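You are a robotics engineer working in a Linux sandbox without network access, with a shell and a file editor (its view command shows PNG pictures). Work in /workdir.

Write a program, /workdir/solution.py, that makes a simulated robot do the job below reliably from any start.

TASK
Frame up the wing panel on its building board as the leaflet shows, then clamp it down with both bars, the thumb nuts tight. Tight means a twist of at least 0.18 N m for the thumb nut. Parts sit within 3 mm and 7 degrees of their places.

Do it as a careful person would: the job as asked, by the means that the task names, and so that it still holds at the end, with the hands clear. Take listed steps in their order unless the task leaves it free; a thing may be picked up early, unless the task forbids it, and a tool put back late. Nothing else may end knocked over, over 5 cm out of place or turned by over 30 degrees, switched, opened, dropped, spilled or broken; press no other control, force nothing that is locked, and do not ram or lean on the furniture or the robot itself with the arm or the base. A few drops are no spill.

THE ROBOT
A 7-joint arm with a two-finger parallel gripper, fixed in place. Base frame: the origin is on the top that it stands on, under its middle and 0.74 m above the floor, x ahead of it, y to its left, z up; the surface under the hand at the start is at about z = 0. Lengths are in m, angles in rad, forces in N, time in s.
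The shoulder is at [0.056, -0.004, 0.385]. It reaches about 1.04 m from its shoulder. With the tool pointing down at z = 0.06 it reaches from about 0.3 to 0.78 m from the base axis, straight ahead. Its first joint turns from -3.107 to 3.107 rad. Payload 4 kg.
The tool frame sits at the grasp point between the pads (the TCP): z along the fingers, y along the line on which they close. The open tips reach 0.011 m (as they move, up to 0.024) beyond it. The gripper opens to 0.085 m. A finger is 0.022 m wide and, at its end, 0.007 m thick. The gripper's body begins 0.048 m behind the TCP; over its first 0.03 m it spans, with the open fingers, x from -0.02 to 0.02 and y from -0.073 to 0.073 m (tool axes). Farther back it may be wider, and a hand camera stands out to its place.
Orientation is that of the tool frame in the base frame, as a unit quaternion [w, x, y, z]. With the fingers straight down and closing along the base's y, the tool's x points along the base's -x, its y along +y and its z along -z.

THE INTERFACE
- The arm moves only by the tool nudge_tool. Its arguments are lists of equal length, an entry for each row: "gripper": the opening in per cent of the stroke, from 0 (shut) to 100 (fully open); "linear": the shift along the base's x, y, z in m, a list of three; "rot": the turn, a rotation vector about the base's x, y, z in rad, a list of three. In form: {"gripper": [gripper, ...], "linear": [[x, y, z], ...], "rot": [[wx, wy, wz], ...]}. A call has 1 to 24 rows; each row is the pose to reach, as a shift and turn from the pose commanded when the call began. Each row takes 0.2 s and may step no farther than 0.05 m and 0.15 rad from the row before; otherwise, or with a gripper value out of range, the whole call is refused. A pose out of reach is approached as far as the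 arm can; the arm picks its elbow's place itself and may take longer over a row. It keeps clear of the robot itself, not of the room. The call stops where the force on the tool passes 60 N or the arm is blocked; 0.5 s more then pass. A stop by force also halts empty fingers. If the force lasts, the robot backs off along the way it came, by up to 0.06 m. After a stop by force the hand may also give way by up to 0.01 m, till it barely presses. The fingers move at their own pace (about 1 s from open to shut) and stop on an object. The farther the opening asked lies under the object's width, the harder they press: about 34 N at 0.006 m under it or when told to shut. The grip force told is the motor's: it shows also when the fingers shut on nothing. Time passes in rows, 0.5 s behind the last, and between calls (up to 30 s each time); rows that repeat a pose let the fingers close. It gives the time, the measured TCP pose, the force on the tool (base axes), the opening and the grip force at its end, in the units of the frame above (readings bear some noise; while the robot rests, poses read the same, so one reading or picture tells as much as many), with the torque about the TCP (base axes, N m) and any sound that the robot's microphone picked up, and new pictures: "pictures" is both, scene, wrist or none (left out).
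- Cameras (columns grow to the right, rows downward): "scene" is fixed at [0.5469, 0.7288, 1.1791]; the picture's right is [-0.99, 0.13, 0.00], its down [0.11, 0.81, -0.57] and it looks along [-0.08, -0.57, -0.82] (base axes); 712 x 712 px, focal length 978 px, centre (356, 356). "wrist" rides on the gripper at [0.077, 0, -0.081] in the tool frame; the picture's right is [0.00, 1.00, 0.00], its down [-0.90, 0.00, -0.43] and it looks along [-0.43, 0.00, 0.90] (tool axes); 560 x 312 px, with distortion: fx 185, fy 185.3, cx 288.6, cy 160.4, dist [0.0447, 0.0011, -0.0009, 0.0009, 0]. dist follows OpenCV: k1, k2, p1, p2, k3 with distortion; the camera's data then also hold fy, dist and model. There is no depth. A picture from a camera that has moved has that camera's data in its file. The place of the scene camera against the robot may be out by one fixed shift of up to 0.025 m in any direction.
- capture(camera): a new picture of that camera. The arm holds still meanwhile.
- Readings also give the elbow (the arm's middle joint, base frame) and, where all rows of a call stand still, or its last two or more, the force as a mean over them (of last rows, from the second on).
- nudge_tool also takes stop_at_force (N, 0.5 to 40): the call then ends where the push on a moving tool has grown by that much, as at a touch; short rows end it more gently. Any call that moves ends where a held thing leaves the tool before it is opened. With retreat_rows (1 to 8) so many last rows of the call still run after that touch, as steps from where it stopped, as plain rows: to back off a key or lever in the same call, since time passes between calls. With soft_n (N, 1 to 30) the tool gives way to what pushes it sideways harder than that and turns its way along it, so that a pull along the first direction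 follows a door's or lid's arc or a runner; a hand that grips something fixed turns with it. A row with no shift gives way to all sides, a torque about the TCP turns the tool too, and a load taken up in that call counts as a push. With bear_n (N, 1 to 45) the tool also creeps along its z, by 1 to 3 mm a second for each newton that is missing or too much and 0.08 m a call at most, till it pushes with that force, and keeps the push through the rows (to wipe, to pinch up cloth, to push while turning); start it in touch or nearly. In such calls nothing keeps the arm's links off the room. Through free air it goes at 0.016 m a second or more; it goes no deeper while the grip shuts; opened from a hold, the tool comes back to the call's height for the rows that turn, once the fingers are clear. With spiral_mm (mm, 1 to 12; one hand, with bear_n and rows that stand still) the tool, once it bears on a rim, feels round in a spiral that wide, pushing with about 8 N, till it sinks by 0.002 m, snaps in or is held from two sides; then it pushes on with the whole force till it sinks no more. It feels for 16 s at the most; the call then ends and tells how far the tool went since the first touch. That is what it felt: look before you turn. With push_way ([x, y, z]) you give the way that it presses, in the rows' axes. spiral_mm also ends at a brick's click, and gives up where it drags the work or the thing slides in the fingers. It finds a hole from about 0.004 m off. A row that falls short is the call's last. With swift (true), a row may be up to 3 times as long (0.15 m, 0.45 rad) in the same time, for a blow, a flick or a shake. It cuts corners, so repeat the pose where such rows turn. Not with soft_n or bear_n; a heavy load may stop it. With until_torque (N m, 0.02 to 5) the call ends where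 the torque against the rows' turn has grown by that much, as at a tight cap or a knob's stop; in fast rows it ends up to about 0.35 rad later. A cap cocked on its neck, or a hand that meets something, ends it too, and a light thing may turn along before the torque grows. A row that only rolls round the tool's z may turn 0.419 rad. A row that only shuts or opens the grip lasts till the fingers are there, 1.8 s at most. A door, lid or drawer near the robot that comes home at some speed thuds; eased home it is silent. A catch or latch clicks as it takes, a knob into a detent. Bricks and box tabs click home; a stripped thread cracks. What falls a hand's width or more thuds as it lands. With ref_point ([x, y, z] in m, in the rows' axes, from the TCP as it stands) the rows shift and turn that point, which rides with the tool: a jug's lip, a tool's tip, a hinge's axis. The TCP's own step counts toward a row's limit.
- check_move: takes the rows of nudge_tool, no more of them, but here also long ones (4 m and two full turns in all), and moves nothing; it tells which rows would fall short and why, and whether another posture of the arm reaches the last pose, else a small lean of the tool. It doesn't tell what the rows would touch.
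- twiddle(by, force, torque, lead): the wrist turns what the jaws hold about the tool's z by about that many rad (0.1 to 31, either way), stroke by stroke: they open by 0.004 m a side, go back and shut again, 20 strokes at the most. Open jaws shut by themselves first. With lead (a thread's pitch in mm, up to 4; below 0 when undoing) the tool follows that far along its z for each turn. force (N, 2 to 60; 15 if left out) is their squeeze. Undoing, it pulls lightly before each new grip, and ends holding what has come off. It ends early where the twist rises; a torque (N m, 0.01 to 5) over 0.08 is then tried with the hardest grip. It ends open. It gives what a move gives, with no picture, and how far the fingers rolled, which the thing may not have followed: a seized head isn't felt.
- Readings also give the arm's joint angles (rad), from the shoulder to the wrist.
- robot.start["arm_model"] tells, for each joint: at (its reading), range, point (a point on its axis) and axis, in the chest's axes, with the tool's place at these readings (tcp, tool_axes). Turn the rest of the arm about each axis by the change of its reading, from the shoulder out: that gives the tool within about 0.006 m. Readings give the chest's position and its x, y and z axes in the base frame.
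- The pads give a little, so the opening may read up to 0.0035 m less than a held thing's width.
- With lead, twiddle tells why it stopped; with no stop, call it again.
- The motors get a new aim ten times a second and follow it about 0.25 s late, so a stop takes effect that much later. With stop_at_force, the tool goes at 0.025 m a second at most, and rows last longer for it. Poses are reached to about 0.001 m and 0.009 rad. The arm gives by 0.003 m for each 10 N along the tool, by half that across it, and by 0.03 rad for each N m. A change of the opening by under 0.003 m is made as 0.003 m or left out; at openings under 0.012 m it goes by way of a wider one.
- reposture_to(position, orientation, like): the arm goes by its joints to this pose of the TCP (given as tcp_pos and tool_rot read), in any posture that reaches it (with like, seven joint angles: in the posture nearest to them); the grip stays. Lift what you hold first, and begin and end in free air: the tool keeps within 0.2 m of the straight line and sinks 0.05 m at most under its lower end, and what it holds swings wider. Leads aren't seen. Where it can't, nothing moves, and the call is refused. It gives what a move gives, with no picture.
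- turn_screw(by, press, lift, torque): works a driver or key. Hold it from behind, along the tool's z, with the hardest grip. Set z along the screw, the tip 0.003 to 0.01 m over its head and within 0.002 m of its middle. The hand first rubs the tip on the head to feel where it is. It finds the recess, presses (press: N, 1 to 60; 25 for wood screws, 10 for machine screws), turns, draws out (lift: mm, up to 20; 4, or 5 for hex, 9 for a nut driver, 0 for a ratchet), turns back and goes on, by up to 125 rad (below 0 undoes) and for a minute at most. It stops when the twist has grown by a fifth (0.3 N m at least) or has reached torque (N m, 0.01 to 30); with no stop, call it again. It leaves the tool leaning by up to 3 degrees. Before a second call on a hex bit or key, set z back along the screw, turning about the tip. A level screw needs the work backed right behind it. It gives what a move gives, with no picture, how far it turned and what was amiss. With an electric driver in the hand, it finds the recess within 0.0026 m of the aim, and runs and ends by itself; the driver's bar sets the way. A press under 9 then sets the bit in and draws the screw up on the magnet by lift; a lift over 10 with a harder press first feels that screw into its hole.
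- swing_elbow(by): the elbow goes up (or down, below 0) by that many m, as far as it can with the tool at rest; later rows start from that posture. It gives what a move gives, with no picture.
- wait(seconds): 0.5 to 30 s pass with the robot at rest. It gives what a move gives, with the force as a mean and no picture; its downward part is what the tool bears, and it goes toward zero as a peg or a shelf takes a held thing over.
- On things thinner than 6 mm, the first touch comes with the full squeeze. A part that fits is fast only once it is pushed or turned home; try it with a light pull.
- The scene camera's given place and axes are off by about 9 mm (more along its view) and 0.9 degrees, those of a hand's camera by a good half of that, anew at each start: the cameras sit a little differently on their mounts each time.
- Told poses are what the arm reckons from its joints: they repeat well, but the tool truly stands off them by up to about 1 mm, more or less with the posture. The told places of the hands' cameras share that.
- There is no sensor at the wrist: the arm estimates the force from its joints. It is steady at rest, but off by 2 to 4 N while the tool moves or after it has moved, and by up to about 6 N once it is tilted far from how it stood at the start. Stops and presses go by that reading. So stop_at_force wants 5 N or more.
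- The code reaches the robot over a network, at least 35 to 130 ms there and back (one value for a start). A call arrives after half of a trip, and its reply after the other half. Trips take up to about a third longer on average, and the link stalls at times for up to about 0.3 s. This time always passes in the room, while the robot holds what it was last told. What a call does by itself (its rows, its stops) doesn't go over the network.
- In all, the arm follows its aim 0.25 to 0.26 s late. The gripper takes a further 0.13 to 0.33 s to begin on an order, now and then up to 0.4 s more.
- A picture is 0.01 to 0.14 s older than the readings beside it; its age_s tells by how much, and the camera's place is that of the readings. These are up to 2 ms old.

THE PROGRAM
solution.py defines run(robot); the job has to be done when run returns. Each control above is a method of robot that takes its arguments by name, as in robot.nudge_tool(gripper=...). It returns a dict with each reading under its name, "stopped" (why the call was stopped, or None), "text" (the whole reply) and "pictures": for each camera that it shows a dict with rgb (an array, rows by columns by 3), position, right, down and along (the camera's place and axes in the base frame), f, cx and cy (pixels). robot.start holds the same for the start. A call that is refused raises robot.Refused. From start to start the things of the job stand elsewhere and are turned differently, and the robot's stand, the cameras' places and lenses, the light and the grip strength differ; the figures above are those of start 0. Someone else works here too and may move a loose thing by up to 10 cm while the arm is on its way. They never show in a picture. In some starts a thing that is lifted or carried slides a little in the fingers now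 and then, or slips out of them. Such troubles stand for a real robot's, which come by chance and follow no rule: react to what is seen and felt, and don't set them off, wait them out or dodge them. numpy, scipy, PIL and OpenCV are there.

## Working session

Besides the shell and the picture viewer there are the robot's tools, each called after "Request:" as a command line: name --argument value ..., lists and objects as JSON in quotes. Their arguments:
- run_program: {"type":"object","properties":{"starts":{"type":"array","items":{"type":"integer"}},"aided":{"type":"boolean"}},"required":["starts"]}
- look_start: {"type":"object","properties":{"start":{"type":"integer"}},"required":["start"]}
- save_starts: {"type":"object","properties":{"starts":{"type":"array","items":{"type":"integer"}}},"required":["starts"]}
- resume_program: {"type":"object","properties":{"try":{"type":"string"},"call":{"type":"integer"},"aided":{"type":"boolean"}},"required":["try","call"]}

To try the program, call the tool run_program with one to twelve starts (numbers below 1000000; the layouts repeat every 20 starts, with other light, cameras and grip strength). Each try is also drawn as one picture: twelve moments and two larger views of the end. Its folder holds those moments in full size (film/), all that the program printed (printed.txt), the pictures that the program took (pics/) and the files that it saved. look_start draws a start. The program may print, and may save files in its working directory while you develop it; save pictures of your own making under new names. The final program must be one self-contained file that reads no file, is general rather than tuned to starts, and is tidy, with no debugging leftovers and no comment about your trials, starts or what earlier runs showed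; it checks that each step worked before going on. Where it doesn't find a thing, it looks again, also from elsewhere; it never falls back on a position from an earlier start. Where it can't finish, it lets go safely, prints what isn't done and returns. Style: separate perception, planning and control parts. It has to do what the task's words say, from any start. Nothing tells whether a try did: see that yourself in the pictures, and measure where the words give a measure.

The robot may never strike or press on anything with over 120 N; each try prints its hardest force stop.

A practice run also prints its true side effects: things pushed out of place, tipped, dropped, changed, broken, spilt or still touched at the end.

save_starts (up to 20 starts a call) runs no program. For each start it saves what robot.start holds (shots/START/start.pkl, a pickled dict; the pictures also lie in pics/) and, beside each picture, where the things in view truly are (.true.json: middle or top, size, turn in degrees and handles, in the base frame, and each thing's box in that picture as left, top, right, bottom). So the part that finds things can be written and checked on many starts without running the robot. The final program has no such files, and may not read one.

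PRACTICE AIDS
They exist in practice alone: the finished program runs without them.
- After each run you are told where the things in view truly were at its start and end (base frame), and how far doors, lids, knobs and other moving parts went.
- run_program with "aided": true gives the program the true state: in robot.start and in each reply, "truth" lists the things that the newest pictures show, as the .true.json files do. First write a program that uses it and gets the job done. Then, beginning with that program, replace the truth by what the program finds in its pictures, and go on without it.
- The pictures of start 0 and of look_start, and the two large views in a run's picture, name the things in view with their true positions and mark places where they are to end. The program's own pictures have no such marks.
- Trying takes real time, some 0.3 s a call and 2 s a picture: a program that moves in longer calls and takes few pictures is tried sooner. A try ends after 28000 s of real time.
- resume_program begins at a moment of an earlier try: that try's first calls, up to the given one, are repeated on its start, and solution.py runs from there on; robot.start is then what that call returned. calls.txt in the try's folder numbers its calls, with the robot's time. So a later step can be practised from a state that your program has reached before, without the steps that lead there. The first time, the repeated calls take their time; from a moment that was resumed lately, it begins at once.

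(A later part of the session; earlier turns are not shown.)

```bash
cd /workdir; cat src/a_geometry.py src/b_kit.py
```

```text
"""Frames up the wing panel on its building board, then clamps it with two bars and thumb nuts.

Poses are 4x4 matrices in the board frame: x along the span toward the tip, y toward the trailing
edge, z up from the table. Outlines and sizes of the kit are written in millimetres.
"""
import contextlib
import functools
import itertools
from collections import namedtuple
from dataclasses import dataclass

import cv2
import numpy as np
from numpy.linalg import inv, norm
from scipy import ndimage
from scipy.optimize import least_squares
from scipy.spatial import ConvexHull
from scipy.spatial.transform import Rotation

MM = 0.001
DEG = np.pi / 180
X, Y, Z = np.eye(3)
FLAT = X + Y


class Trouble(Exception):
    """A step could not be done."""


class Setback(Trouble):
    """An attempt went wrong, and another may be made."""


# ======================================================================================
# Geometry
# ======================================================================================

def pose(shift=(0, 0, 0), turn=(0, 0, 0)):
    matrix = np.eye(4)
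    matrix[:3, :3] = cv2.Rodrigues(np.array(turn, float))[0]
    matrix[:3, 3] = shift
    return matrix


def pose_from_axes(position, axes):
    left, _, right = np.linalg.svd(np.array(axes, float).T)
    matrix = pose(position)
    matrix[:3, :3] = left @ right
    return matrix


def turn_of(matrix):
    return Rotation.from_matrix(matrix[:3, :3]).as_rotvec()


def twist_of(matrix):
    return np.r_[matrix[:3, 3], turn_of(matrix)]


def twisted(twist):
    return pose(twist[:3], twist[3:])


def apply(matrix, points):
    return np.asarray(points) @ matrix[:3, :3].T + matrix[:3, 3]


def raised(matrix, height):
    return pose(height * Z) @ matrix


def moved_to(matrix, position):
    return pose(position - matrix[:3, 3]) @ matrix


def unit(vectors):
    return vectors / (norm(vectors, axis=-1, keepdims=True) + 1e-12)


def wrapped(angle):
    return (angle + np.pi) % (2 * np.pi) - np.pi


def heading_of(vector):
    return np.arctan2(vector[1], vector[0])


def direction(heading):
    return np.array([np.cos(heading), np.sin(heading), 0])


def tool_pose(position, heading, tilt=(0, 0, 0)):
    """The tool pointing down with its camera on the side of the heading, and then tilted."""
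    return pose(position, tilt) @ pose(turn=heading * Z) @ pose(turn=np.pi * X)


def heading_and_tilt(tool):
    tilt = unit(np.cross(-Z, tool[:3, 2])) * np.arccos(np.clip(-tool[2, 2], -1, 1))
    return heading_of((pose(turn=-tilt) @ tool)[:3, 0]), tilt


class Prism:
    """A convex outline across one axis, drawn out along that axis from low to high."""

    def __init__(self, axis, low, high, outline):
        outline = np.array(outline, float)
        outline = outline[ConvexHull(outline).vertices]
        area, *moments = (cv2.moments(np.float32(outline))[key] for key in ("m00", "m10", "m01"))
        self.volume = area * (high - low)
        self.centroid = np.insert(np.divide(moments, area), axis, (low + high) / 2) * MM
        outline = outline * MM
        lower, upper = (np.insert(outline, axis, level * MM, axis=1) for level in (low, high))
        step = np.roll(outline, -1, axis=0) - outline
        sides = np.insert(unit(step[:, ::-1] * (1, -1)), axis, 0, axis=1)
        cap = np.eye(3)[axis]
        self.corners = np.vstack([lower, upper])
        self.normals = np.vstack([sides, -cap, cap])
        self.levels = (self.corners @ self.normals.T).max(axis=0)
        self.edges = []
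        for i, side in enumerate(sides):
            j = (i + 1) % len(sides)
            self.edges += [(lower[i], lower[j], side, -cap), (upper[i], upper[j], side, cap),
                           (lower[j], upper[j], side, sides[j])]


def box(xs, ys, zs):
    return Prism(2, *zs, list(itertools.product(xs, ys)))


def cylinder(x, y, diameter, zs, sides=8):
    angles = (np.arange(sides) + 0.5) * 2 * np.pi / sides
    return Prism(2, *zs, (x, y) + diameter / 2 * np.c_[np.cos(angles), np.sin(angles)])


class Solids:
    """Placed prisms, stacked so that rays and gaps are worked out for all of them at once."""

    FAR = 25 * MM

    def __init__(self, placed):
        corners = max(len(prism.corners) for prism, _ in placed)
        faces = max(len(prism.levels) for prism, _ in placed)
        self.corners = np.array([np.resize(apply(at, prism.corners), (corners, 3))
                                 for prism, at in placed])
        self.normals = np.array([np.resize(prism.normals @ at[:3, :3].T, (faces, 3))
                                 for prism, at in placed])
        self.levels = (self.corners @ self.normals.transpose(0, 2, 1)).max(axis=1)
        self.lows = self.corners.min(axis=1) - self.FAR
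        self.highs = self.corners.max(axis=1) + self.FAR

    def entry(self, origin, rays, grow=0.0):
        """Where each ray enters each solid, as a share of the ray; infinite if it misses."""
        rate = self.normals @ rays.T
        rate[np.abs(rate) < 1e-12] = 1e-12
        share = (self.levels + grow - self.normals @ origin)[..., None] / rate
        enter = np.where(rate < 0, share, 0).max(axis=1)
        leave = np.where(rate > 0, share, np.inf).min(axis=1)
        return np.where(enter < leave, enter, np.inf)

    def gap(self, prisms, at):
        """A lower bound for the distance from these solids to the prisms placed at a pose."""
        gaps = [self.FAR]
        for prism in prisms:
            corners = apply(at, prism.corners)
            near = ((corners.min(axis=0) < self.highs) & (corners.max(axis=0) > self.lows)).all(axis=1)
            if near.any():
                normals = prism.normals @ at[:3, :3].T
                ours = (self.normals[near] @ corners.T).min(axis=2) - self.levels[near]
                theirs = (self.corners[near] @ normals.T).min(axis=1) - (corners @ normals.T).max(axis=0)
                gaps.append(np.maximum(ours.max(axis=1), theirs.max(axis=1)).min())
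        return min(gaps)

    def contain(self, points, grow):
        """Which of the points lie in any of these solids, each grown by some distance."""
        return ((self.normals @ points.T).T < self.levels.T + grow).all(axis=1).any(axis=1)

    def top_at(self, point):
        """The height of the highest of these solids over or under a point."""
        return 1 - self.entry(np.r_[point[:2], 1], -Z[None]).min()


def placed(prisms, at=np.eye(4)):
    return [(prism, at) for prism in prisms]



# ======================================================================================
# The kit, the workplace and the hand
# ======================================================================================

# A way for a part to rest: turn takes its frame to one with z up, in which the rest is given.
Stance = namedtuple("Stance", "turn width height hold")


class Kind:
    """A kind of part. Its frame is at its middle, with the axes that it has on the board.

    colour names the paint that shows it best and gives the range of its redness. along is its long
    axis. hold tells where on that axis, and how high, the fingertips take it. symmetries are the
    turns that leave it as it is.
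    """

    def __init__(self, name, prisms, colour, along, hold, symmetries=()):
        self.name, self.prisms = name, prisms
        self.paint, *self.redness = colour
        self.along, self.across = along, 1 - along
        self.axis = np.eye(3)[along]
        self.symmetries = [pose()] + [pose(turn=turn) for turn in symmetries]
        self.corners = np.vstack([prism.corners for prism in prisms])
        self.size = np.ptp(self.corners, axis=0)
        self.length, self.width, self.height = self.size[[along, 1 - along, 2]]
        self.is_long = self.length > 0.2
        self.ends = np.outer((-0.5, 0.5), self.length * self.axis)
        self.upright = Stance(pose(), self.width, self.height,
                              (hold[0] * self.axis + hold[1] * Z) * MM)
        self.stances = [self.upright]
        self.balance = np.average([prism.centroid for prism in prisms], axis=0,
                                  weights=[prism.volume for prism in prisms])
        for quarters in (1, 2, 3):
            width, height = np.roll((self.width, self.height), quarters)
            self.stances.append(Stance(pose(turn=quarters * np.pi / 2 * self.axis), width, height,
                                       self.balance * self.axis - (height / 2 + MM) * Z))
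        samples = []
        for start, end, face, other_face in (edge for prism in prisms for edge in prism.edges):
            count = int(np.clip(norm(end - start) / (3 * MM), 2, 40))
            samples += [(start + (end - start) * share, unit(end - start), face, other_face)
                        for share in (np.arange(count) + 1) / (count + 1)]
        self.points, self.tangents, self.faces, self.other_faces = np.swapaxes(samples, 0, 1)

    def rests(self):
        """The poses in which it lies steady, with its long axis level, on a top at z = 0."""
        section = (self.corners - self.balance) * (1 - self.axis)
        ring = section[ConvexHull(section[:, [self.across, 2]]).vertices]
        for start, end in zip(ring, np.roll(ring, -1, axis=0)):
            side = unit(end - start)
            if start @ side < 0 < end @ side:
                down = start - (start @ side) * side
                rest = pose(turn=np.arctan2(np.cross(Z, down) @ self.axis, -down[2]) * self.axis)
                yield raised(rest, -apply(rest, self.corners)[:, 2].min())


@dataclass(eq=False)
class Part:
    """A part, or a seat for one. balks counts the times that the fingers failed to take it."""

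    kind: Kind
    pose: np.ndarray
    balks: int = 0

    @property
    def middle(self):
        return self.pose[:3, 3]

    @property
    def axis(self):
        return self.pose[:3, self.kind.along]

    @property
    def solids(self):
        return placed(self.kind.prisms, self.pose)

    @property
    def stance(self):
        return max(self.kind.stances, key=lambda stance: (self.pose @ stance.turn)[2, 2])

    @property
    def bottom(self):
        return apply(self.pose, self.kind.corners)[:, 2].min()

    def covers(self, point):
        """Whether a point lies in the part, or over or under it."""
        level = np.r_[point[:2], self.middle[2]]
        return (np.abs(apply(inv(self.pose), level)) < self.kind.size / 2 + 5 * MM).all()


def solids_of(parts):
    return [solid for part in parts for solid in part.solids]


def spar_prisms(height):
    floor = -height / 2
    return [box((-193, 164), (-1.5, 1.5), (floor, -floor)),
            box((164, 193), (-1.5, 1.5), (floor, floor + 4)),
            box((170.5, 180.5), (-1.5, 1.5), (floor + 4, floor + 11))]


def strip_prisms(*section):
    return [Prism(0, -177, 177, section)]


LIGHT_WOOD, DARK_WOOD = ("warm", 0.1, 0.54), ("warm", 0.54, 0.73)
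RED, GOLD, GREEN = ("warm", 0.73, 1.2), ("warm", 0.0, 0.54), ("green", -np.inf, np.inf)
HALF_TURNS = np.pi * np.eye(3)
RIB_PRISMS = [Prism(0, -1.5, 1.5, [
    (-51, -9.5), (51, -9.5), (51, -2), (34, 2.5), (19, 5.8), (3, 8.5), (-11, 9.5), (-21, 9.5),
    (-30, 8.6), (-38, 6.8), (-45, 4.3), (-51, 1)])]
TIP_PRISMS = [Prism(2, -5, 5, [
    (-18.5, 56), (-18.5, -56), (-2.3, -53.9), (9.5, -44.4), (16.4, -29.2), (18.6, -7.8),
    (17.6, 18.3), (11.5, 38.6), (-0.1, 50.9)])]

MAIN_SPAR = Kind("main spar", spar_prisms(16), DARK_WOOD, 0, (0, -6))
REAR_SPAR = Kind("rear spar", spar_prisms(11), LIGHT_WOOD, 0, (0, -4.5))
TRAILING_EDGE = Kind("trailing edge", strip_prisms((-11, -3.5), (11, -3.5), (11, -2), (-11, 3.5)),
                     LIGHT_WOOD, 0, (0, -6.5))
LEADING_EDGE = Kind("leading edge", strip_prisms((3, -5.25), (3, 5.25), (0, 4.5), (-2.3, 2),
                                                 (-3, -0.5), (-3, -5.25)), LIGHT_WOOD, 0, (4, -6))
STRINGER = Kind("top stringer", [box((-177, 177), (-2.5, 2.5), (-3.5, 3.5))], RED, 0, (4, -5.5),
                HALF_TURNS)
ROOT_RIB = Kind("root rib", RIB_PRISMS, DARK_WOOD, 1, (4, -1.5))
WING_RIB = Kind("wing rib", RIB_PRISMS, LIGHT_WOOD, 1, (4, -3))
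TIP_BLOCK = Kind("tip block", TIP_PRISMS, LIGHT_WOOD, 1, (22, 1))
SPARS, RIBS = (MAIN_SPAR, REAR_SPAR), (ROOT_RIB, WING_RIB)
BAR = Kind("bar", [box((-7, 7), (-86, 86), (-4, 4))], GREEN, 1, (0, -2), HALF_TURNS)
NUT = Kind("thumb nut", [cylinder(0, 0, 26, (-3.5, 6.5), sides=16), cylinder(0, 0, 14, (-6.5, -3.5))],
           GOLD, 1, (0, -2), [np.pi * Z])

RIB_STATIONS = np.arange(-187, 156, 38)
POST_STATIONS = (-130, 98)
PIN_Y, STUD_Y, STUD_TOP, COLLAR_WIDTH, COMB_TOP = -69, 85, 57, 12, 23

# The leaflet's steps, in their order: what goes in, and where its middle ends.
SEATS = [Part(kind, pose(np.array(middle) * MM)) for kind, middle in [
    (MAIN_SPAR, (-4, -21, 26)),
    (REAR_SPAR, (-4, 29, 23.5)),
    (TRAILING_EDGE, (-20, 62.2, 21.5)),
    *((ROOT_RIB, (x, 0, 27.5)) for x in RIB_STATIONS[:2]),
    *((WING_RIB, (x, 0, 27.5)) for x in RIB_STATIONS[2:]),
    (LEADING_EDGE, (-20, -54, 23.25)),
    (STRINGER, (-20, 0, 32.5)),
    (TIP_BLOCK, (179.4, 2.9, 27)),
    *((BAR, (x, 8, 41)) for x in POST_STATIONS),
    *((NUT, (x, STUD_Y, 51.5)) for x in POST_STATIONS)]]
SEAT_PLAY, SEAT_TURN = 3 * MM, 7 * DEG

BOARD_X, BOARD_Y, BOARD_TOP, BOARD_RIM = (-207, 208), (-84, 99), 12, 4
# Lines printed on the plan, as (place, width).
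RIB_LINES = [(x, 3) for x in RIB_STATIONS]
SPAN_LINES = [(-54, 6), (-21, 3), (0, 5), (29, 3), (62.2, 22)]
JIG_BLOCKS = [box((-205, -197.3), (-60, 75), (12, 25)),
              *(box((x - 4, x + 4), (-62.7, 78.6), (12, COMB_TOP)) for x in POST_STATIONS),
              *(box((x, x + 8), (y - 5, y + 5), (12, 25))
                for x, y in ((157.3, -54), (157.3, 62), (189.3, -21), (189.3, 29)))]
POSTS = [cylinder(x, y, diameter, zs) for x in POST_STATIONS
         for y, top in ((PIN_Y, 50), (STUD_Y, STUD_TOP))
         for diameter, zs in ((COLLAR_WIDTH, (12, 37)), (6.5, (37, top)))]
BOARD = placed([box(BOARD_X, BOARD_Y, (0, BOARD_TOP)), *JIG_BLOCKS, *POSTS])
# What is as brown as the parts: the board's rim and the lines for the root ribs.
BROWN_PATCHES = placed([
    *(box((x, x + way * BOARD_RIM), BOARD_Y, (0, BOARD_TOP)) for x, way in zip(BOARD_X, (1, -1))),
    *(box(BOARD_X, (y, y + way * BOARD_RIM), (0, BOARD_TOP)) for y, way in zip(BOARD_Y, (1, -1))),
    *(box((x - 1.5, x + 1.5), (-51, 51), (BOARD_TOP - 0.1, BOARD_TOP)) for x in RIB_STATIONS[:2])])
TABLE = placed([box((-2000, 2000), (-2000, 2000), (-50, 0))])

# The piece of rack that goes with a part as it is laid out: how far its plate reaches along and
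# across the part, where its two rails cross the part, and how high they stand.
Cradle = namedtuple("Cradle", "along across rails top")
CRADLES = {
    **dict.fromkeys(SPARS, Cradle((-133, 109), (-12, 12), (-126, 102), 16)),
    **dict.fromkeys((TRAILING_EDGE, LEADING_EDGE, STRINGER),
                    Cradle((-117, 125), (-15, 17), (-110, 118), 16)),
    **dict.fromkeys(RIBS, Cradle((-41, 44), (-13, 13), (-37, 39), 14.5)),
    TIP_BLOCK: Cradle((-58, 58), (-33, 99), (-35, 35), 12),
    BAR: Cradle((-61, 61), (-30, 30), (-50, 50), 12)}
PLATE_TOP, RAIL_WIDTH = 4, 7


def racks_under(parts):
    """The plates and the rails of the racks that carry the parts."""
    plates, rails = [], []
    for part in parts:
        kind, cradle = part.kind, CRADLES.get(part.kind)
        if cradle and part.bottom > 6 * MM:
            at = pose((*part.middle[:2], 0), heading_of(part.pose[:3, 0]) * Z)
            order = slice(None, None, 1 if kind.along == 0 else -1)
            plates.append((box(*(cradle.along, cradle.across)[order], (0, PLATE_TOP)), at))
            for rail, reach in itertools.product(cradle.rails, np.clip(cradle.across, -30, 30)):
                along = rail - RAIL_WIDTH / 2, rail + RAIL_WIDTH / 2
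                across = np.sign(reach) * (kind.width / MM + 1) / 2, reach
                rails.append((box(*(along, across)[order], (0, cradle.top)), at))
    return plates, rails


STROKE, FINGER_WIDTH = 85 * MM, 22 * MM
WRIST = np.array([0, 0, -309.5]) * MM
EYE = np.array([77, 0, -81]) * MM
HAND_BODY = [box((-42, 42), (-45, 45), (-320, -75)), box((-62, -30), (-22, 22), (-100, -55)),
             box((40, 102), (-25, 25), (-120, -68)), box((0, 82), (-47, 47), (-165, -112))]
ROBOT_STAND = [box((-100, 122), (-132, 222), (55, 102)), cylinder(0, 50, 190, (0, 55)),
               cylinder(60, 0, 110, (100, 440)), cylinder(-60, 170, 90, (100, 1200))]


def backdrop(foot, end):
    """The leaflet's stand, from the line of its foot to its end, and the wall behind it."""
    stand = Prism(0, -900, 0, [(0, 0), (100, 285), (200, 0), (200, 285)])
    return placed([stand, box((-1500, 1500), (135, 400), (0, 1500))], pose((end, foot, 0)))


def tip_reach(opening):
    """How far the fingertips reach beyond the TCP."""
    link = 57 * MM
    return np.sqrt(link ** 2 - (opening / 2 - 5 * MM) ** 2) - 32.8 * MM


@functools.lru_cache(maxsize=None)
def finger_prisms(opening):
    inner, tip = opening / 2 / MM, tip_reach(opening) / MM
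    prisms = []
    for side in (1, -1):
        outlines = (
            (11, itertools.product((inner, inner + 7), (tip - 38, tip))),
            (7, itertools.product((inner + 7, inner + 13), (tip - 44, tip - 6))),
            (17, [(inner + 2.5, tip - 35), (inner + 14, tip - 35), (20, -90), (6, -90)]),
            (12, [(inner + 12, tip - 44), (inner + 30, tip - 42), (inner + 33, tip - 50),
                  (max(66, inner + 30), -66), (30, -90)]))
        prisms += [Prism(0, -half, half, np.array(list(outline)) * (side, 1))
                   for half, outline in outlines]
    return prisms



@functools.lru_cache(maxsize=None)
def jaw_prisms(opening):
    """The space between the pads."""
    inner, tip = opening / 2 / MM, tip_reach(opening) / MM
    return [box((-11, 11), (-inner, inner), (tip - 38, tip))]
```

```bash
cd /workdir; cat src/d_planning.py
```

```text
# ======================================================================================
# Planning
# ======================================================================================

class Chain:
    """The arm's kinematics, in the base frame."""

    def __init__(self, start):
        model, chest = start["arm_model"], np.array(start["chest position"])
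        self.home = np.array(model["at"])
        self.points, self.axes = np.array(model["point"]) + chest, unit(np.array(model["axis"]))
        self.limits = np.array(model["range"])
        self.tool = pose_from_axes(model["tcp"] + chest, model["tool_axes"])
        self.shoulder = np.r_[self.points[0, :2], self.points[1, 2]]

    def forward(self, joints):
        """The tool's pose, and its motion for a turn of each joint."""
        link, points, axes = np.eye(4), [], []
        for point, axis, angle in zip(self.points, self.axes, joints - self.home):
            points.append(apply(link, point))
            axes.append(link[:3, :3] @ axis)
            link = link @ pose(point, axis * angle) @ pose(-point)
        tool = link @ self.tool
        return tool, np.vstack([np.cross(axes, tool[:3, 3] - points).T, np.transpose(axes)])

    def posture(self, goal):
        """Joint angles with the elbow up that bring the tool to a pose, or None."""
        bearing = heading_of(apply(goal, WRIST) - self.shoulder)
        heading, tilt = heading_and_tilt(goal)
        joints = np.array([bearing, 0.8, 0, 1.8, 0, 0.6 - norm(tilt), wrapped(heading - bearing)])
        for _ in range(80):
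            tool, slopes = self.forward(joints)
            miss = np.r_[goal[:3, 3] - tool[:3, 3], turn_of(goal @ inv(tool))]
            if norm(miss) < 1e-3:
                return joints
            step = slopes.T @ np.linalg.solve(slopes @ slopes.T + 1e-4 * np.eye(6), miss)
            joints = np.clip(joints + step / max(1, norm(step) / 0.4), *(self.limits.T * 0.98))
        return None


def misfit(part, seat):
    """How far a part is from a seat, as a share of what is allowed."""
    kind = part.kind
    if kind is NUT:
        return max(norm(part.middle - seat.middle) / SEAT_PLAY,
                   np.arccos(min(part.pose[2, 2], 1)) / SEAT_TURN)
    offsets = [inv(seat.pose) @ part.pose @ twin for twin in kind.symmetries]
    return min(max(norm(apply(offset, kind.ends) - kind.ends, axis=1).max() / SEAT_PLAY,
                   norm(offset[:3, 3]) / (0.75 * SEAT_PLAY), norm(turn_of(offset)) / SEAT_TURN)
               for offset in offsets)


def is_over_board(point):
    return BOARD_X[0] < point[0] / MM < BOARD_X[1] and BOARD_Y[0] < point[1] / MM < BOARD_Y[1]


def grip_on(stance, spot, heading, lean):
    """The tool's pose on a part in a stance: the pads down to a spot, leaning along themselves."""
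    depth = stance.height / 2 - spot[2]
    sine, cosine = abs(np.sin(lean)) + 1e-9, np.cos(lean)
    inset = (min(depth / sine, FINGER_WIDTH) * cosine - depth * sine / cosine) / 2
    low_side = -X if lean > 0 else X
    corner = tool_pose(spot, heading) @ pose(inset * low_side, lean * Y)
    return corner @ pose(-FINGER_WIDTH / 2 * low_side - tip_reach(stance.width) * Z)


def showing(seat, grip):
    """A pose near a seat in which the camera sees the held part's near end against plain ground."""
    kind = seat.kind
    at = pose((60 * MM if kind is TIP_BLOCK else -10 * MM * np.sign(seat.middle[0]), 0, 45 * MM))
    at = at @ seat.pose
    if kind in RIBS:
        eye = apply(at @ grip, EYE)
        end = min(apply(at, kind.ends), key=lambda end: norm(end - eye))
        behind = end + (end - eye) * (end[2] - 24 * MM) / (eye[2] - end[2])
        at = pose((np.sign(end[1]) * 41 * MM - behind[1]) * Y) @ at
    return at @ grip


# A place for the pads on a part: the frame that the hand is square to, the fingertips' spot and the
# hand's heading in it, the opening to come with, and how awkward the place is.
Bite = namedtuple("Bite", "frame spot heading opening cost")
# grip is the tool's pose in the frame of the held part; pick is its pose as the fingers shut.
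Grasp = namedtuple("Grasp", "grip pick bite")


class NoGrasp(Trouble):
    """The part cannot be taken from where it lies."""


# How far the pads may be from their usual place on a part: slides along it, and the most skew.
Leeway = namedtuple("Leeway", "slides skew")


def both_ways(*amounts):
    return sorted({way * amount for amount in amounts for way in (1, -1)})


EXACT = Leeway(both_ways(0, 3, 6, 12, 24, 38), 9)
LOOSE = Leeway(EXACT.slides + both_ways(18, 30, 44, 60, 100, 140, 156, 168), 72)
# Pads that take a flat rib by its edges keep hold of it only near its nose.
RIB_NOSE = Leeway([-20, -25, -30, -35], 20)


class Clutter:
    """What stands round a part, and where that leaves the fingers room."""

    SPARES = np.array([11, 7, 4]) * MM

    def __init__(self, racks, others):
        plates, rails = racks
        self.ground = Solids(TABLE + BOARD[:1] + plates)
        self.things = Solids(BOARD[1:] + rails + solids_of(others))
        self.parts = Solids(BOARD[1:2] + solids_of(others))

    def admits(self, tool, opening):
        opening = round(opening, 3)
        fingers = finger_prisms(opening)
        return (self.things.gap(fingers, tool) > 0.3 * MM and self.ground.gap(fingers, tool) > -2 * MM
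                and self.parts.gap(jaw_prisms(opening), tool) > 0)

    @staticmethod
    def places(part, stance, leeway):
        """The hand's headings on a part, slides along it, and skews to it.

        Skewed pads turn a part square to themselves, unless they near the diagonal of its section.
        """
        kind, level = part.kind, part.pose @ stance.turn
        is_round = kind is NUT and stance.width > stance.height
        headings = heading_of(kind.axis) + np.arange(0, 180, 15 if is_round else 180) * DEG
        tipped = np.arctan2(level[2, :3] @ np.cross(Z, kind.axis), level[2, 2]) / DEG
        most = np.clip(79 - np.arctan2(stance.width, stance.height) / DEG, 20, None)
        skews = np.r_[both_ways(0, 3, 6, 9), -np.sign(tipped) * np.arange(
            12, min(abs(tipped) + 3, most, leeway.skew + 1), 3)]
        slides = np.array([0] if kind is NUT else leeway.slides)
        return itertools.product(headings, slides * MM, skews * DEG)

    @staticmethod
    def spans(kind, stance, slide, skew):
        """Spots for the fingertips at a place on a part, the deepest first, and the width there."""
        spot = stance.hold + slide * kind.axis
        if abs(spot @ kind.axis) > kind.length / 2 - 6 * MM:
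            return
        if stance is kind.upright and abs(skew) < 10 * DEG:
            yield spot, stance.width
            return
        points = apply(inv(stance.turn @ pose(turn=skew * kind.axis)), kind.points)
        section = points[np.abs((points - spot) @ kind.axis) < FINGER_WIDTH / 2]
        low, size = section.min(axis=0), np.ptp(section, axis=0)
        spot[kind.across] = (low + size / 2)[kind.across]
        for rise in (0, size[2] / 3) if abs(skew) < 30 * DEG else (MM,):
            yield np.r_[spot[:2], low[2] - MM + rise], size[kind.across]

    def bites(self, part, stance, leeway):
        """The places where the pads have room to take a part by the sides it has in a stance."""
        kind = part.kind
        favourite = (0, 0, 24, -24)[part.balks % 4] * MM
        for heading, slide, skew in self.places(part, stance, leeway):
            frame = part.pose @ stance.turn @ pose(turn=skew * kind.axis)
            spans = self.spans(kind, stance, slide, skew) if frame[2, 2] > np.cos(58 * DEG) else ()
            for rank, (spot, width) in enumerate(spans):
                point = apply(frame, spot)
                spot[2] += np.clip(self.ground.top_at(point) - MM - point[2], 0, stance.height / 2)
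                tool = frame @ grip_on(stance, spot, heading, 0)
                if self.admits(tool, width + self.SPARES[-1]):
                    spare = next(spare for spare in self.SPARES if self.admits(tool, width + spare))
                    cost = abs(slide - favourite) / MM + 10 * rank + 5 * abs(skew) / DEG
                    yield Bite(frame, spot, heading, width + spare, cost)

    def has_room(self, part, leeway):
        return any(self.bites(part, part.stance, leeway))


class Workspace:
    """Which poses the hand can take over the table, and the ways between them."""

    SPAN = 0.256, 0.725
    ROLL = 2.6
    TRAVEL_HEIGHT = 0.1
    HUB = 0.08 * Y
    SIGHT = np.array([-np.sin(10 * DEG), 0, np.cos(10 * DEG)])

    def __init__(self, chain, board, leaflet):
        self.shoulder = apply(inv(board), chain.shoulder)
        self.leaflet, self.racks = leaflet, ([], [])
        self.fixtures = Solids(placed(ROBOT_STAND, inv(board)) + backdrop(*leaflet))

    def is_on_table(self, point):
        foot, end = self.leaflet
        return point[1] < foot - 5 * MM or point[0] > end

    def stretch(self, tool):
        """The wrist's distance and bearing from the shoulder, and the hand's roll on the arm."""
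        wrist = apply(tool, WRIST) - self.shoulder
        bearing = heading_of(wrist)
        return norm(wrist), bearing, wrapped(heading_and_tilt(tool)[0] - bearing)

    def reaches(self, tool):
        span, _, roll = self.stretch(tool)
        return self.SPAN[0] < span < self.SPAN[1] and abs(roll) < self.ROLL

    def is_clear(self, tool, opening, margin):
        return self.fixtures.gap(HAND_BODY + finger_prisms(opening), tool) > margin

    def viewpoint(self, target, heading, tilt, distance):
        """A pose that looks at a target, as near to a heading and tilt as the arm can, or None."""
        outward = np.cross(-Z, direction(heading_of(target - self.shoulder)))
        options = itertools.product(np.arange(-40, 66, 5), np.arange(-150, 181, 30), (0, 0.04, 0.1))
        for lean, turn, back in sorted(options, key=lambda o: abs(o[0]) + abs(o[1]) / 4 + 300 * o[2]):
            tool = tool_pose(target, heading + turn * DEG, tilt + lean * DEG * outward)
            tool = tool @ pose(-EYE - (distance + back) * self.SIGHT)
            if (tool[2, 3] > self.TRAVEL_HEIGHT and self.reaches(tool)
                    and self.is_clear(tool, STROKE, 18 * MM)):
                return tool
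        return None

    def unfolded(self, tool, least_span=SPAN[0]):
        """A pose moved outward, if need be, to where the wrist is so far from the shoulder."""
        wrist = apply(tool, WRIST) - self.shoulder
        missing = np.sqrt(max(least_span ** 2 - wrist[2] ** 2, 0)) - norm(wrist[:2])
        return pose(max(missing, 0) * direction(heading_of(wrist))) @ tool

    def sweep(self, start, goal, last_joint):
        """Poses from start to goal: straight, unless that would fold or wind up the arm."""
        (span, bearing, roll), (end_span, end_bearing, end_roll) = map(self.stretch, (start, goal))
        (heading, tilt), (_, end_tilt) = map(heading_and_tilt, (start, goal))
        if abs(roll) > self.ROLL - 0.4 and abs(last_joint) > 1.5:
            roll = last_joint + wrapped(roll - last_joint)
        turn = end_roll - roll + wrapped(end_bearing - bearing)
        shift = goal[:3, 3] - start[:3, 3]
        count = int(max(norm(shift) / 0.036, (abs(turn) + norm(end_tilt - tilt)) / 0.1)) + 1
        least_span = min(span, end_span, self.SPAN[0] + 0.01)
        poses = []
        for share in np.arange(1, count) / count:
            tool = tool_pose(start[:3, 3] + share * shift, heading + share * turn,
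                             tilt + share * (end_tilt - tilt))
            poses.append(self.unfolded(tool, least_span))
        return poses + [goal]

    def hub(self, height, roll=0.0):
        """An easy pose over the board."""
        return tool_pose(self.HUB + height * Z, heading_of(self.HUB - self.shoulder) + roll)

    def route(self, start, goal, opening, last_joint, load=None):
        """Poses that lead up from the start, across and down to the goal.

        The load is a held part, with its pose in the tool's frame.
        """
        def is_clear(tool):
            return self.is_clear(tool, opening, 2 * MM) and (
                load is None or self.fixtures.gap(load.kind.prisms, tool @ load.pose) > 2 * MM)

        for height in self.TRAVEL_HEIGHT + np.arange(0, 0.26, 0.05):
            first, last = (raised(tool, max(height - tool[2, 3], 0)) for tool in (start, goal))
            hub = self.hub(max(height, last[2, 3]), self.stretch(last)[2])
            direct = self.sweep(first, last, last_joint)
            for across in (direct, self.sweep(first, hub, last_joint) + self.sweep(hub, last, 0)):
                if all(map(is_clear, across[1:])):
                    eased = [raised(start, rise) for rise in (8 * MM, 20 * MM)
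                             if start[2, 3] + rise < first[2, 3]]
                    return [*eased, first, *across, goal]
        raise Trouble("there is no clear way for the hand")

    def can_work(self, tool):
        """Whether the arm reaches a pose, and the free air over it."""
        over = moved_to(tool, np.r_[tool[:2, 3], self.TRAVEL_HEIGHT])
        return self.reaches(tool) and self.reaches(over)

    def suits(self, tool, opening, clutter):
        """Whether the hand can work at a pose, with the fingers so far open."""
        return (self.can_work(tool) and self.is_clear(tool, round(opening, 3), 3 * MM)
                and clutter.admits(tool, opening))

    def grasps(self, part, stance, clutter, leeway):
        """The grasps that can take a part by the sides it has in a stance, the handiest first."""
        options = []
        for bite in clutter.bites(part, stance, leeway):
            for heading in (bite.heading, bite.heading + np.pi):
                roll = self.stretch(bite.frame @ tool_pose(bite.spot, heading))[2]
                options += [(bite.cost + 4 * abs(roll) + abs(lean), bite, heading, lean)
                            for lean in np.arange(-50, 51, 2.5)]
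        for _, bite, heading, lean in sorted(options, key=lambda option: option[0]):
            grip = grip_on(stance, bite.spot, heading, lean * DEG)
            if self.suits(bite.frame @ grip, bite.opening, clutter):
                yield Grasp(stance.turn @ grip, bite.frame @ grip, bite)

    def grasp(self, part, stance, others, goals, leeway):
        """A grasp that can take the part and leave it at one of the goals; and that goal."""
        clutter = Clutter(self.racks, others)
        for grasp in self.grasps(part, stance, clutter, leeway) if goals else ():
            for goal in goals:
                if self.suits(goal @ grasp.grip, stance.width + 4 * MM, clutter):
                    return grasp, goal
        raise NoGrasp(f"the {part.kind.name} cannot be taken from where it lies")

    def drags(self, part, others):
        """Ways to slide a part under the shut fingertips: their pose on it, and a shift.

        The shortest that leave room to take the part come first.
        """
        kind, clutter = part.kind, Clutter(self.racks, others)
        things = Solids(BOARD + sum(self.racks, []) + solids_of(others))
        tightest = min(things.gap(kind.prisms, part.pose), 0) - MM
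        along = unit(part.axis * FLAT)
        across, edge = np.cross(Z, along), part.stance.width / 2
        pressers = [tool_pose(part.middle + slide * MM * part.axis + side * across + tip_reach(0) * Z,
                              heading_of(along) + quarters * np.pi / 2)
                    for slide in (0, 15, -15, 30, -30) for side in (0, edge, -edge)
                    for quarters in (0, 2, 1, 3)]

        def can_press(tool):
            return (things.gap(finger_prisms(0), tool) > 0.5 * MM and self.can_work(tool)
                    and self.is_clear(tool, 0, 5 * MM))

        options = []
        for way in (across, -across, along, -along):
            free, roomy, option = list(filter(can_press, pressers)), 0, None
            for shift in np.outer(np.r_[3:30:3, 30:160:6], way * MM):
                moved = Part(kind, pose(shift) @ part.pose)
                free = [tool for tool in free if can_press(pose(shift) @ tool)]
                if roomy == 3 or not free or things.gap(kind.prisms, moved.pose) < tightest:
                    break
                roomy += clutter.has_room(moved, Leeway(both_ways(0, 24, 44, 168), 9))
                option = (-roomy, norm(shift) if roomy else -norm(shift)), free[0], shift
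            options += [option] if option else []
        return [option[1:] for option in sorted(options, key=lambda option: option[0])]

    def clearings(self, kind, others):
        """Spots on the table, in easy reach, where a part can lie: frames with x along it.

        A long part lies along the board. A short one lies across the arm, which can then take it
        either way round.
        """
        things = Solids(BOARD + sum(self.racks, []) + solids_of(others))
        room = [box((-kind.length / 2 / MM, kind.length / 2 / MM), (-15, 15), (1, 60))]
        points = ground_grid((0.05, 0.04), (0.45, 0.21), 35 * MM).reshape(-1, 3)
        for point in sorted(points, key=lambda point: abs(norm((point - self.shoulder)[:2]) - 0.45)):
            bearing = heading_of(point - self.shoulder)
            spot = pose(point, (0 if kind.is_long else bearing + np.pi / 2) * Z)
            tools = [tool_pose(point, heading_of(way * spot[:3, 0])) for way in (1, -1)]
            if (min(things.gap(room, spot), self.fixtures.gap(room, spot)) > 20 * MM and any(
                    self.can_work(tool) and self.is_clear(tool, STROKE, 10 * MM) for tool in tools)):
                yield spot

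    def props(self, part, others):
        """Poses for a part on its side in which a finger can get under it, the handiest first.

        A rib has its nose on the board's near edge, and a spar lies across the combs. Other strips
        lie along that edge, and stand out over one end of the board.
        """
        kind, stance, length = part.kind, part.stance, part.kind.length / MM
        if kind in RIBS:
            places = [(x, BOARD_Y[0] - 30, BOARD_TOP, 180) for x in range(-190, 191, 20)]
        elif kind in SPARS:
            places = [(np.mean(POST_STATIONS), 41, COMB_TOP, yaw) for yaw in (0, 180)]
        else:
            y = PIN_Y - (COLLAR_WIDTH + stance.width / MM) / 2 - 1.2
            places = [(x, y, BOARD_TOP, yaw) for yaw in (0, 180)
                      for x in np.add(BOARD_X, np.array([1, -1]) * (length / 2 - 45))]
        rests = [pose(np.array(place) * MM + stance.height / 2 * Z, yaw * DEG * Z) @ inv(stance.turn)
                 for *place, yaw in places]
        things = Solids(placed(POSTS) + solids_of(others))
        return [rest for rest in sorted(rests, key=lambda at: abs(norm(at[:3, 3] - self.shoulder) - 0.6))
                if things.gap(kind.prisms, rest) > (15 * MM if kind in RIBS else 0)
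                and self.fixtures.gap(kind.prisms, rest) > 15 * MM
                and any(self.grasps(Part(kind, rest), kind.upright, Clutter(self.racks, others), LOOSE))]

    def ramp(self, upper_side, slope):
        """Two poses high over the table: one pointing down, and one with the fingers sloping up.

        In the second, the pad on the given side of the tool's y lies over the other one.
        """
        bearing = np.arcsin(-self.shoulder[1] / 0.77)
        bearing = np.pi - bearing if self.shoulder[0] > 0 else bearing
        outward, foot = direction(bearing), self.shoulder * FLAT
        heading = bearing + upper_side * np.pi / 2
        tilt = (np.pi / 2 + slope) * np.cross(-Z, outward)
        return (tool_pose(foot + 0.5 * outward + 0.25 * Z, heading),
                tool_pose(foot + 0.77 * outward + 0.33 * Z, heading, tilt))
```

```bash
cd /workdir; cat src/e_control.py src/f_lookout.py
```

```text
# ======================================================================================
# Control
# ======================================================================================

class FellShort(Setback):
    """The arm did not get to its aim."""


class Arm:
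    """Moves the hand through poses in the board frame."""

    ROW_SHIFT, ROW_TURN, CALL_ROWS = 0.04, 0.11, 18

    def __init__(self, robot):
        self.robot, self.reading = robot, robot.start
        self.chain = Chain(robot.start)
        self.calibration = self.space = None
        self.aim, self.opening = self.told, STROKE

    @property
    def told(self):
        turn = Rotation.from_quat(np.roll(self.reading["tool_rot"], -1))
        return pose(self.reading["tcp_pos"], turn.as_rotvec())

    @property
    def joints(self):
        return np.array(self.reading["joint angles"])

    @property
    def tool(self):
        return self.calibration.from_told(self.joints) @ self.told

    @property
    def width(self):
        return self.reading["width"]

    @property
    def is_holding(self):
        return self.width > 0.3 * MM and self.reading["grasp_force"] >= 3

    def shoot(self, camera="wrist"):
        picture = self.robot.capture(camera=camera)["pictures"][camera]
        return Shot(camera, picture, self.told, self.joints, self.width)

    def _take(self, reading, aim=None):
        """Takes in the reply to a move; gives False if the move was stopped."""
        self.reading, stopped = reading, reading["stopped"]
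        self.aim = self.told if stopped or aim is None else aim
        if stopped and "left the tool" in stopped:
            raise Setback("the part slipped out of the fingers")
        return not stopped

    def _nudge(self, aims, **guards):
        reading = self.robot.nudge_tool(
            gripper=[100 * self.opening / STROKE] * len(aims),
            linear=[(aim[:3, 3] - self.aim[:3, 3]).tolist() for aim in aims],
            rot=[turn_of(aim @ inv(self.aim)).tolist() for aim in aims], **guards)
        return self._take(reading, aims[-1])

    def follow(self, poses, step=ROW_SHIFT, settle=0, **guards):
        """Goes through the poses; gives False if one of the guards ended the move."""
        to_told = inv(self.calibration.from_told(self.joints))
        aims, last = [], self.aim
        for goal in (to_told @ tool for tool in poses):
            shift, turn = goal[:3, 3] - last[:3, 3], turn_of(goal @ inv(last))
            count = int(np.ceil(max(norm(shift) / step, norm(turn) / self.ROW_TURN) - 0.002))
            aims += [moved_to(pose(turn=share * turn) @ last, last[:3, 3] + share * shift)
                     for share in np.arange(1, count + 1) / count]
            last = aims[-1] if aims else last
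        aims += [last] * settle
        for first in range(0, len(aims), self.CALL_ROWS):
            if not self._nudge(aims[first:first + self.CALL_ROWS], **guards):
                if guards:
                    return False
                raise Setback(f"the arm was stopped: {self.reading['stopped']}")
            lag = twist_of(inv(self.aim) @ self.told)
            if norm(lag[:3]) > 0.012 or norm(lag[3:]) > 0.07:
                self.aim = self.told
                raise FellShort("the arm fell short of its aim")
        return True

    def rise_to(self, height, step=0.02):
        self.follow([raised(self.tool, max(height - self.tool[2, 3], 0))], step=step)

    def travel(self, goal, load=None):
        """Goes to a pose by way of the free air over the table."""
        def route():
            return self.space.route(self.tool, goal, self.opening, self.joints[-1], load)

        try:
            self.follow(route(), settle=1)
        except FellShort:
            self.go_to_hub()
            self.follow(route(), settle=1)

    def go_to_hub(self):
        """Rises, and goes by the joints to a pose high over the board with the elbow up."""
        with contextlib.suppress(FellShort):
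            self.rise_to(0.3)
        goal = self.calibration.board @ self.space.hub(0.3)
        self._take(self.robot.reposture_to(
            position=goal[:3, 3].tolist(), like=self.chain.posture(goal).tolist(),
            orientation=np.roll(Rotation.from_matrix(goal[:3, :3]).as_quat(), 1).tolist()), goal)

    def straighten(self):
        """Undoes a flipped wrist, and lifts an elbow that has sunk to one side."""
        if abs(self.joints[4]) > 2 and self.joints[5] < -0.5:
            self.go_to_hub()
        if abs(self.joints[2]) > 0.5:
            self._take(self.robot.swing_elbow(by=0.3), self.aim)

    def settle_at(self, goal):
        """Goes straight to a pose nearby and takes out what the readings show to be amiss."""
        for attempt in range(4):
            self.follow([goal], step=0.02, settle=1)
            shift = self.calibration.board[:3, :3] @ (goal - self.tool)[:3, 3]
            turn = turn_of(goal @ inv(self.tool))
            if np.abs(shift).max() < 0.6 * MM and np.abs(turn).max() < 0.005:
                return
            self.aim = self.told

    def touch(self, goal, force=9):
        """Creeps to a pose, or until it meets something; gives how far it stays off."""
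        self.follow([goal], step=3 * MM, stop_at_force=force)
        return norm((self.tool - goal)[:3, 3])

    def set_opening(self, opening):
        self.opening = float(np.clip(opening, 0, STROKE))
        self._nudge([self.aim] * 2)

    def bottom_out(self, depth):
        """Goes on down by some depth, and leans lightly on what the fingertips meet."""
        if not self.follow([raised(self.tool, -depth)], step=3 * MM, stop_at_force=6):
            self.follow([raised(self.tool, -3 * MM)], settle=1)

    def twiddle(self, **settings):
        """Turns what is between the fingers, stroke by stroke; tells whether it met the torque."""
        self._take(self.robot.twiddle(**settings))
        self.opening = round(self.width, 3)
        return "torque" in (self.reading["stopped"] or "")


class Lookout:
    """Takes the camera round, and keeps track of where the parts are."""

    # Looks at the empty board: where along it, the camera's side, and its tilt to that side.
    BOARD_LOOKS = [(-0.1, 180, 0), (0.03, 180, -22), (0.03, 180, 22), (0.1, 135, 0), (0.1, 90, 0),
                   (0, 90, 20), (-0.1, 90, 0), (-0.1, 45, 0), (-0.03, 0, 22), (-0.03, 0, -15),
                   (0.1, 0, 0)]
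    # Looks at the table all round the board: where, and the camera's side.
    TABLE_LOOKS = [(0.24, 0.05, 90), (0.33, 0.05, 90), (0.36, -0.03, 0), (0.44, 0.05, 90),
                   (0.44, 0.21, 90), (0.39, 0.32, 0), (0.33, 0.33, 90), (0.32, 0.21, 90),
                   (0.19, 0.21, 90), (0.05, 0.21, 90), (-0.09, 0.21, 90), (-0.22, 0.2, 90),
                   (-0.34, 0.18, 90), (-0.34, 0.05, 90), (-0.24, 0.05, 90)]
    NEAR_SIDE_LOOKS = [(x, -0.08, 90) for x in (-0.5, -0.3, -0.1, 0.1, 0.3, 0.5)]
    TABLE_AREA, SEARCH_AREA = ((0.04, 0.14), (0.52, 0.3)), ((0, 0.07), (0.68, 0.37))
    # The room left to the leaflet until it has been seen: the line of its foot, and its end.
    LEAFLET_ROOM = 0.28, 0.27
    CONVINCING = 0.65

    def __init__(self, arm):
        self.arm, self.plan = arm, Plan()
        self.parts, self.table_views, self.latest_views = [], [], []

    def view(self, camera="wrist"):
        return View(self.arm.shoot(camera), self.arm.calibration)

    def others(self, part):
        return [other for other in self.parts if other is not part]

    def shots_of(self, looks):
        """A shot for each target, heading, tilt and distance that the arm can get to."""
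        for target, heading, tilt, distance in looks:
            goal = self.arm.space.viewpoint(np.array(target), heading, np.array(tilt), distance)
            if goal is not None:
                self.arm.straighten()
                with contextlib.suppress(Setback):
                    self.arm.travel(goal)
                yield self.arm.shoot()

    def views_of(self, looks):
        return [View(shot, self.arm.calibration) for shot in self.shots_of(looks)]

    @staticmethod
    def looks_down(spots, turn=0, distance=0.21):
        return [((x, y, 0), (side + turn) * DEG, 0 * Z, distance) for x, y, side in spots]

    def nook_looks(self):
        """Looks at the table beyond the leaflet's end."""
        foot, end = self.arm.space.leaflet
        return [(end + x, foot + 0.08, side) for x, side in ((0.09, 90), (0.1, 0), (0.2, 45))]

    def find_board(self):
        """Finds the board roughly, in either camera; gives the scene camera's shot and sighting."""
        arm, yaws = self.arm, np.arange(0, 360, 4) * DEG
        for camera in ("scene", "wrist", "scene", "wrist"):
            shot = arm.shoot(camera)
            seen = self.plan.search(shot.picture, told_camera(shot.picture), (0.35, 0), 0.45, yaws)
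            if seen:
                board = told_camera(shot.picture) @ inv(seen.camera)
                return pose((*board[:2, 3], 0), heading_of(board[:3, 0]) * Z)
        raise Trouble("the building board was not found")

    def calibrate(self):
        """Finds the board and the cameras' true places; gives the shots that were taken."""
        arm = self.arm
        calibration = arm.calibration = Calibration(arm.chain, self.find_board())
        arm.space = Workspace(arm.chain, calibration.board, self.LEAFLET_ROOM)
        looks = [((0, 0, 0), 90 * DEG, 0 * Z, 0.33)] + [
            ((x, 0.01, 0), side * DEG, tilt * DEG * direction((side + 90) * DEG), 0.2)
            for x, side, tilt in self.BOARD_LOOKS]
        shots, sightings = [], []
        for shot in self.shots_of(looks):
            shots.append(shot)
            sightings += self.sight_board(shot, 0.03 if sightings else 0.09)
            if sightings:
                calibration.fit(sightings)
                arm.space = Workspace(arm.chain, calibration.board, self.LEAFLET_ROOM)
        if len(sightings) < 6:
            raise Trouble("the building board was not seen well enough")
        for shot in self.shots_of(self.looks_down(self.TABLE_LOOKS)):
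            shots.append(shot)
            sightings += self.sight_board(shot, 0.015)
        misses = calibration.fit(sightings)
        calibration.fit([pair for pair, miss in zip(sightings, misses) if miss < 3 * MM])
        calibration.white["wrist"] = self.plan.paper_colour(sightings)
        shot = arm.shoot("scene")
        camera = inv(calibration.board) @ told_camera(shot.picture)
        seen = self.plan.search(shot.picture, camera, (0, 0), 0.08, np.array([-4, 0, 4]) * DEG)
        if seen:
            calibration.scene_camera = seen.camera
            calibration.white["scene"] = self.plan.paper_colour([(shot, seen)])
        return shots

    def sight_board(self, shot, radius):
        seen = self.plan.search(shot.picture, self.arm.calibration.camera(shot), (0, 0), radius,
                                np.array([-4, 0, 4]) * DEG, (-0.01, 0, 0.01))
        return [(shot, seen)] if seen else []

    def survey(self):
        """Finds the board, the leaflet and the parts."""
        arm = self.arm
        views = self.table_views = [View(shot, arm.calibration) for shot in self.calibrate()]
        leaflet = find_leaflet(views, self.LEAFLET_ROOM[0] - 0.03) or self.LEAFLET_ROOM
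        arm.space = Workspace(arm.chain, arm.calibration.board, leaflet)
        self.parts = list(filter(self.is_on_table, find_kit(views, *self.TABLE_AREA)))
        if len(self.parts) < len(SEATS):
            views += self.views_of(self.looks_down(self.nook_looks()))
            self.parts = list(filter(self.is_on_table, find_kit(views, *self.TABLE_AREA)))
        for part in self.parts:
            part.pose = rest_fit(part, best_views(part, views, 9), self.others(part), 2 * MM).part.pose
        arm.space.racks = racks_under(self.parts)

    def sightings(self, lost, known):
        """What looks like a lost part, other than the known ones: near its last place, then all over."""
        views, near = list(self.latest_views), lost.middle
        for radius in (0.05, 0.13):
            spots = [near + radius * direction(angle * DEG) for angle in (0, 90, 180, 270)]
            views += self.views_of(self.looks_down((x, y, 90) for x, y, _ in spots))
            yield from find_strays(lost, views, known, near[:2], (0.34, 0.26))
        for turn, distance in ((0, 0.21), (45, 0.26)):
            spots = self.nook_looks() + self.TABLE_LOOKS + self.NEAR_SIDE_LOOKS
            views += self.views_of(self.looks_down(spots, turn, distance))
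            yield from find_strays(lost, views, known, *self.SEARCH_AREA)

    def search(self, lost, known):
        """Finds a part like a lost one that is not among the known ones."""
        for sighting in filter(self.is_on_table, self.sightings(lost, known)):
            if found := self.confirm(sighting, known):
                return found
        raise Trouble(f"no {lost.kind.name} was found")

    def confirm(self, guess, others, views=()):
        """Looks closely at where a part is thought to be; gives it as it is there, or None."""
        self.latest_views = [*views, *self.inspect(guess)]
        fit = refit(guess, self.latest_views, others)
        return fit.part if worth_of(fit) > self.CONVINCING and not is_buried(fit.part, others) else None

    def is_on_table(self, part):
        return self.arm.space.is_on_table(part.middle)

    def inspect(self, part):
        """Views of a part from both sides, at both ends if it is long."""
        kind = part.kind
        along = unit(part.axis * FLAT)
        along *= np.sign(along @ self.arm.tool[:3, 0]) or 1
        reach = kind.length / 2 - 0.02
        looks = [(reach, 1), (reach, -1), (-reach, -1), (-reach, 1)] if reach > 0.1 else [(0, 1), (0, -1)]
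        return self.views_of((part.middle + shift * along + side * 0.09 * np.cross(Z, along),
                              heading_of(along), 0 * Z, 0.17) for shift, side in looks)

    def locate(self, part):
        """Finds out where a part is now, by looking where it should be, and then further afield."""
        others = self.others(part)
        part.pose = (self.confirm(part, others, [self.view()]) or self.search(part, others)).pose

    def clearings(self, part):
        """A few bare spots on the table where a part can be laid, as frames with x along it."""
        half_size = part.kind.length / 2 + 15 * MM, 35 * MM
        for looks in ([], self.NEAR_SIDE_LOOKS):
            self.table_views += self.views_of(self.looks_down(looks))
            spots = self.arm.space.clearings(part.kind, self.others(part))
            bare = (spot for spot in spots if is_bare(self.table_views, spot, half_size))
            if found := list(itertools.islice(bare, 4)):
                return found
        raise Trouble(f"there is no room to lay the {part.kind.name} down")
```

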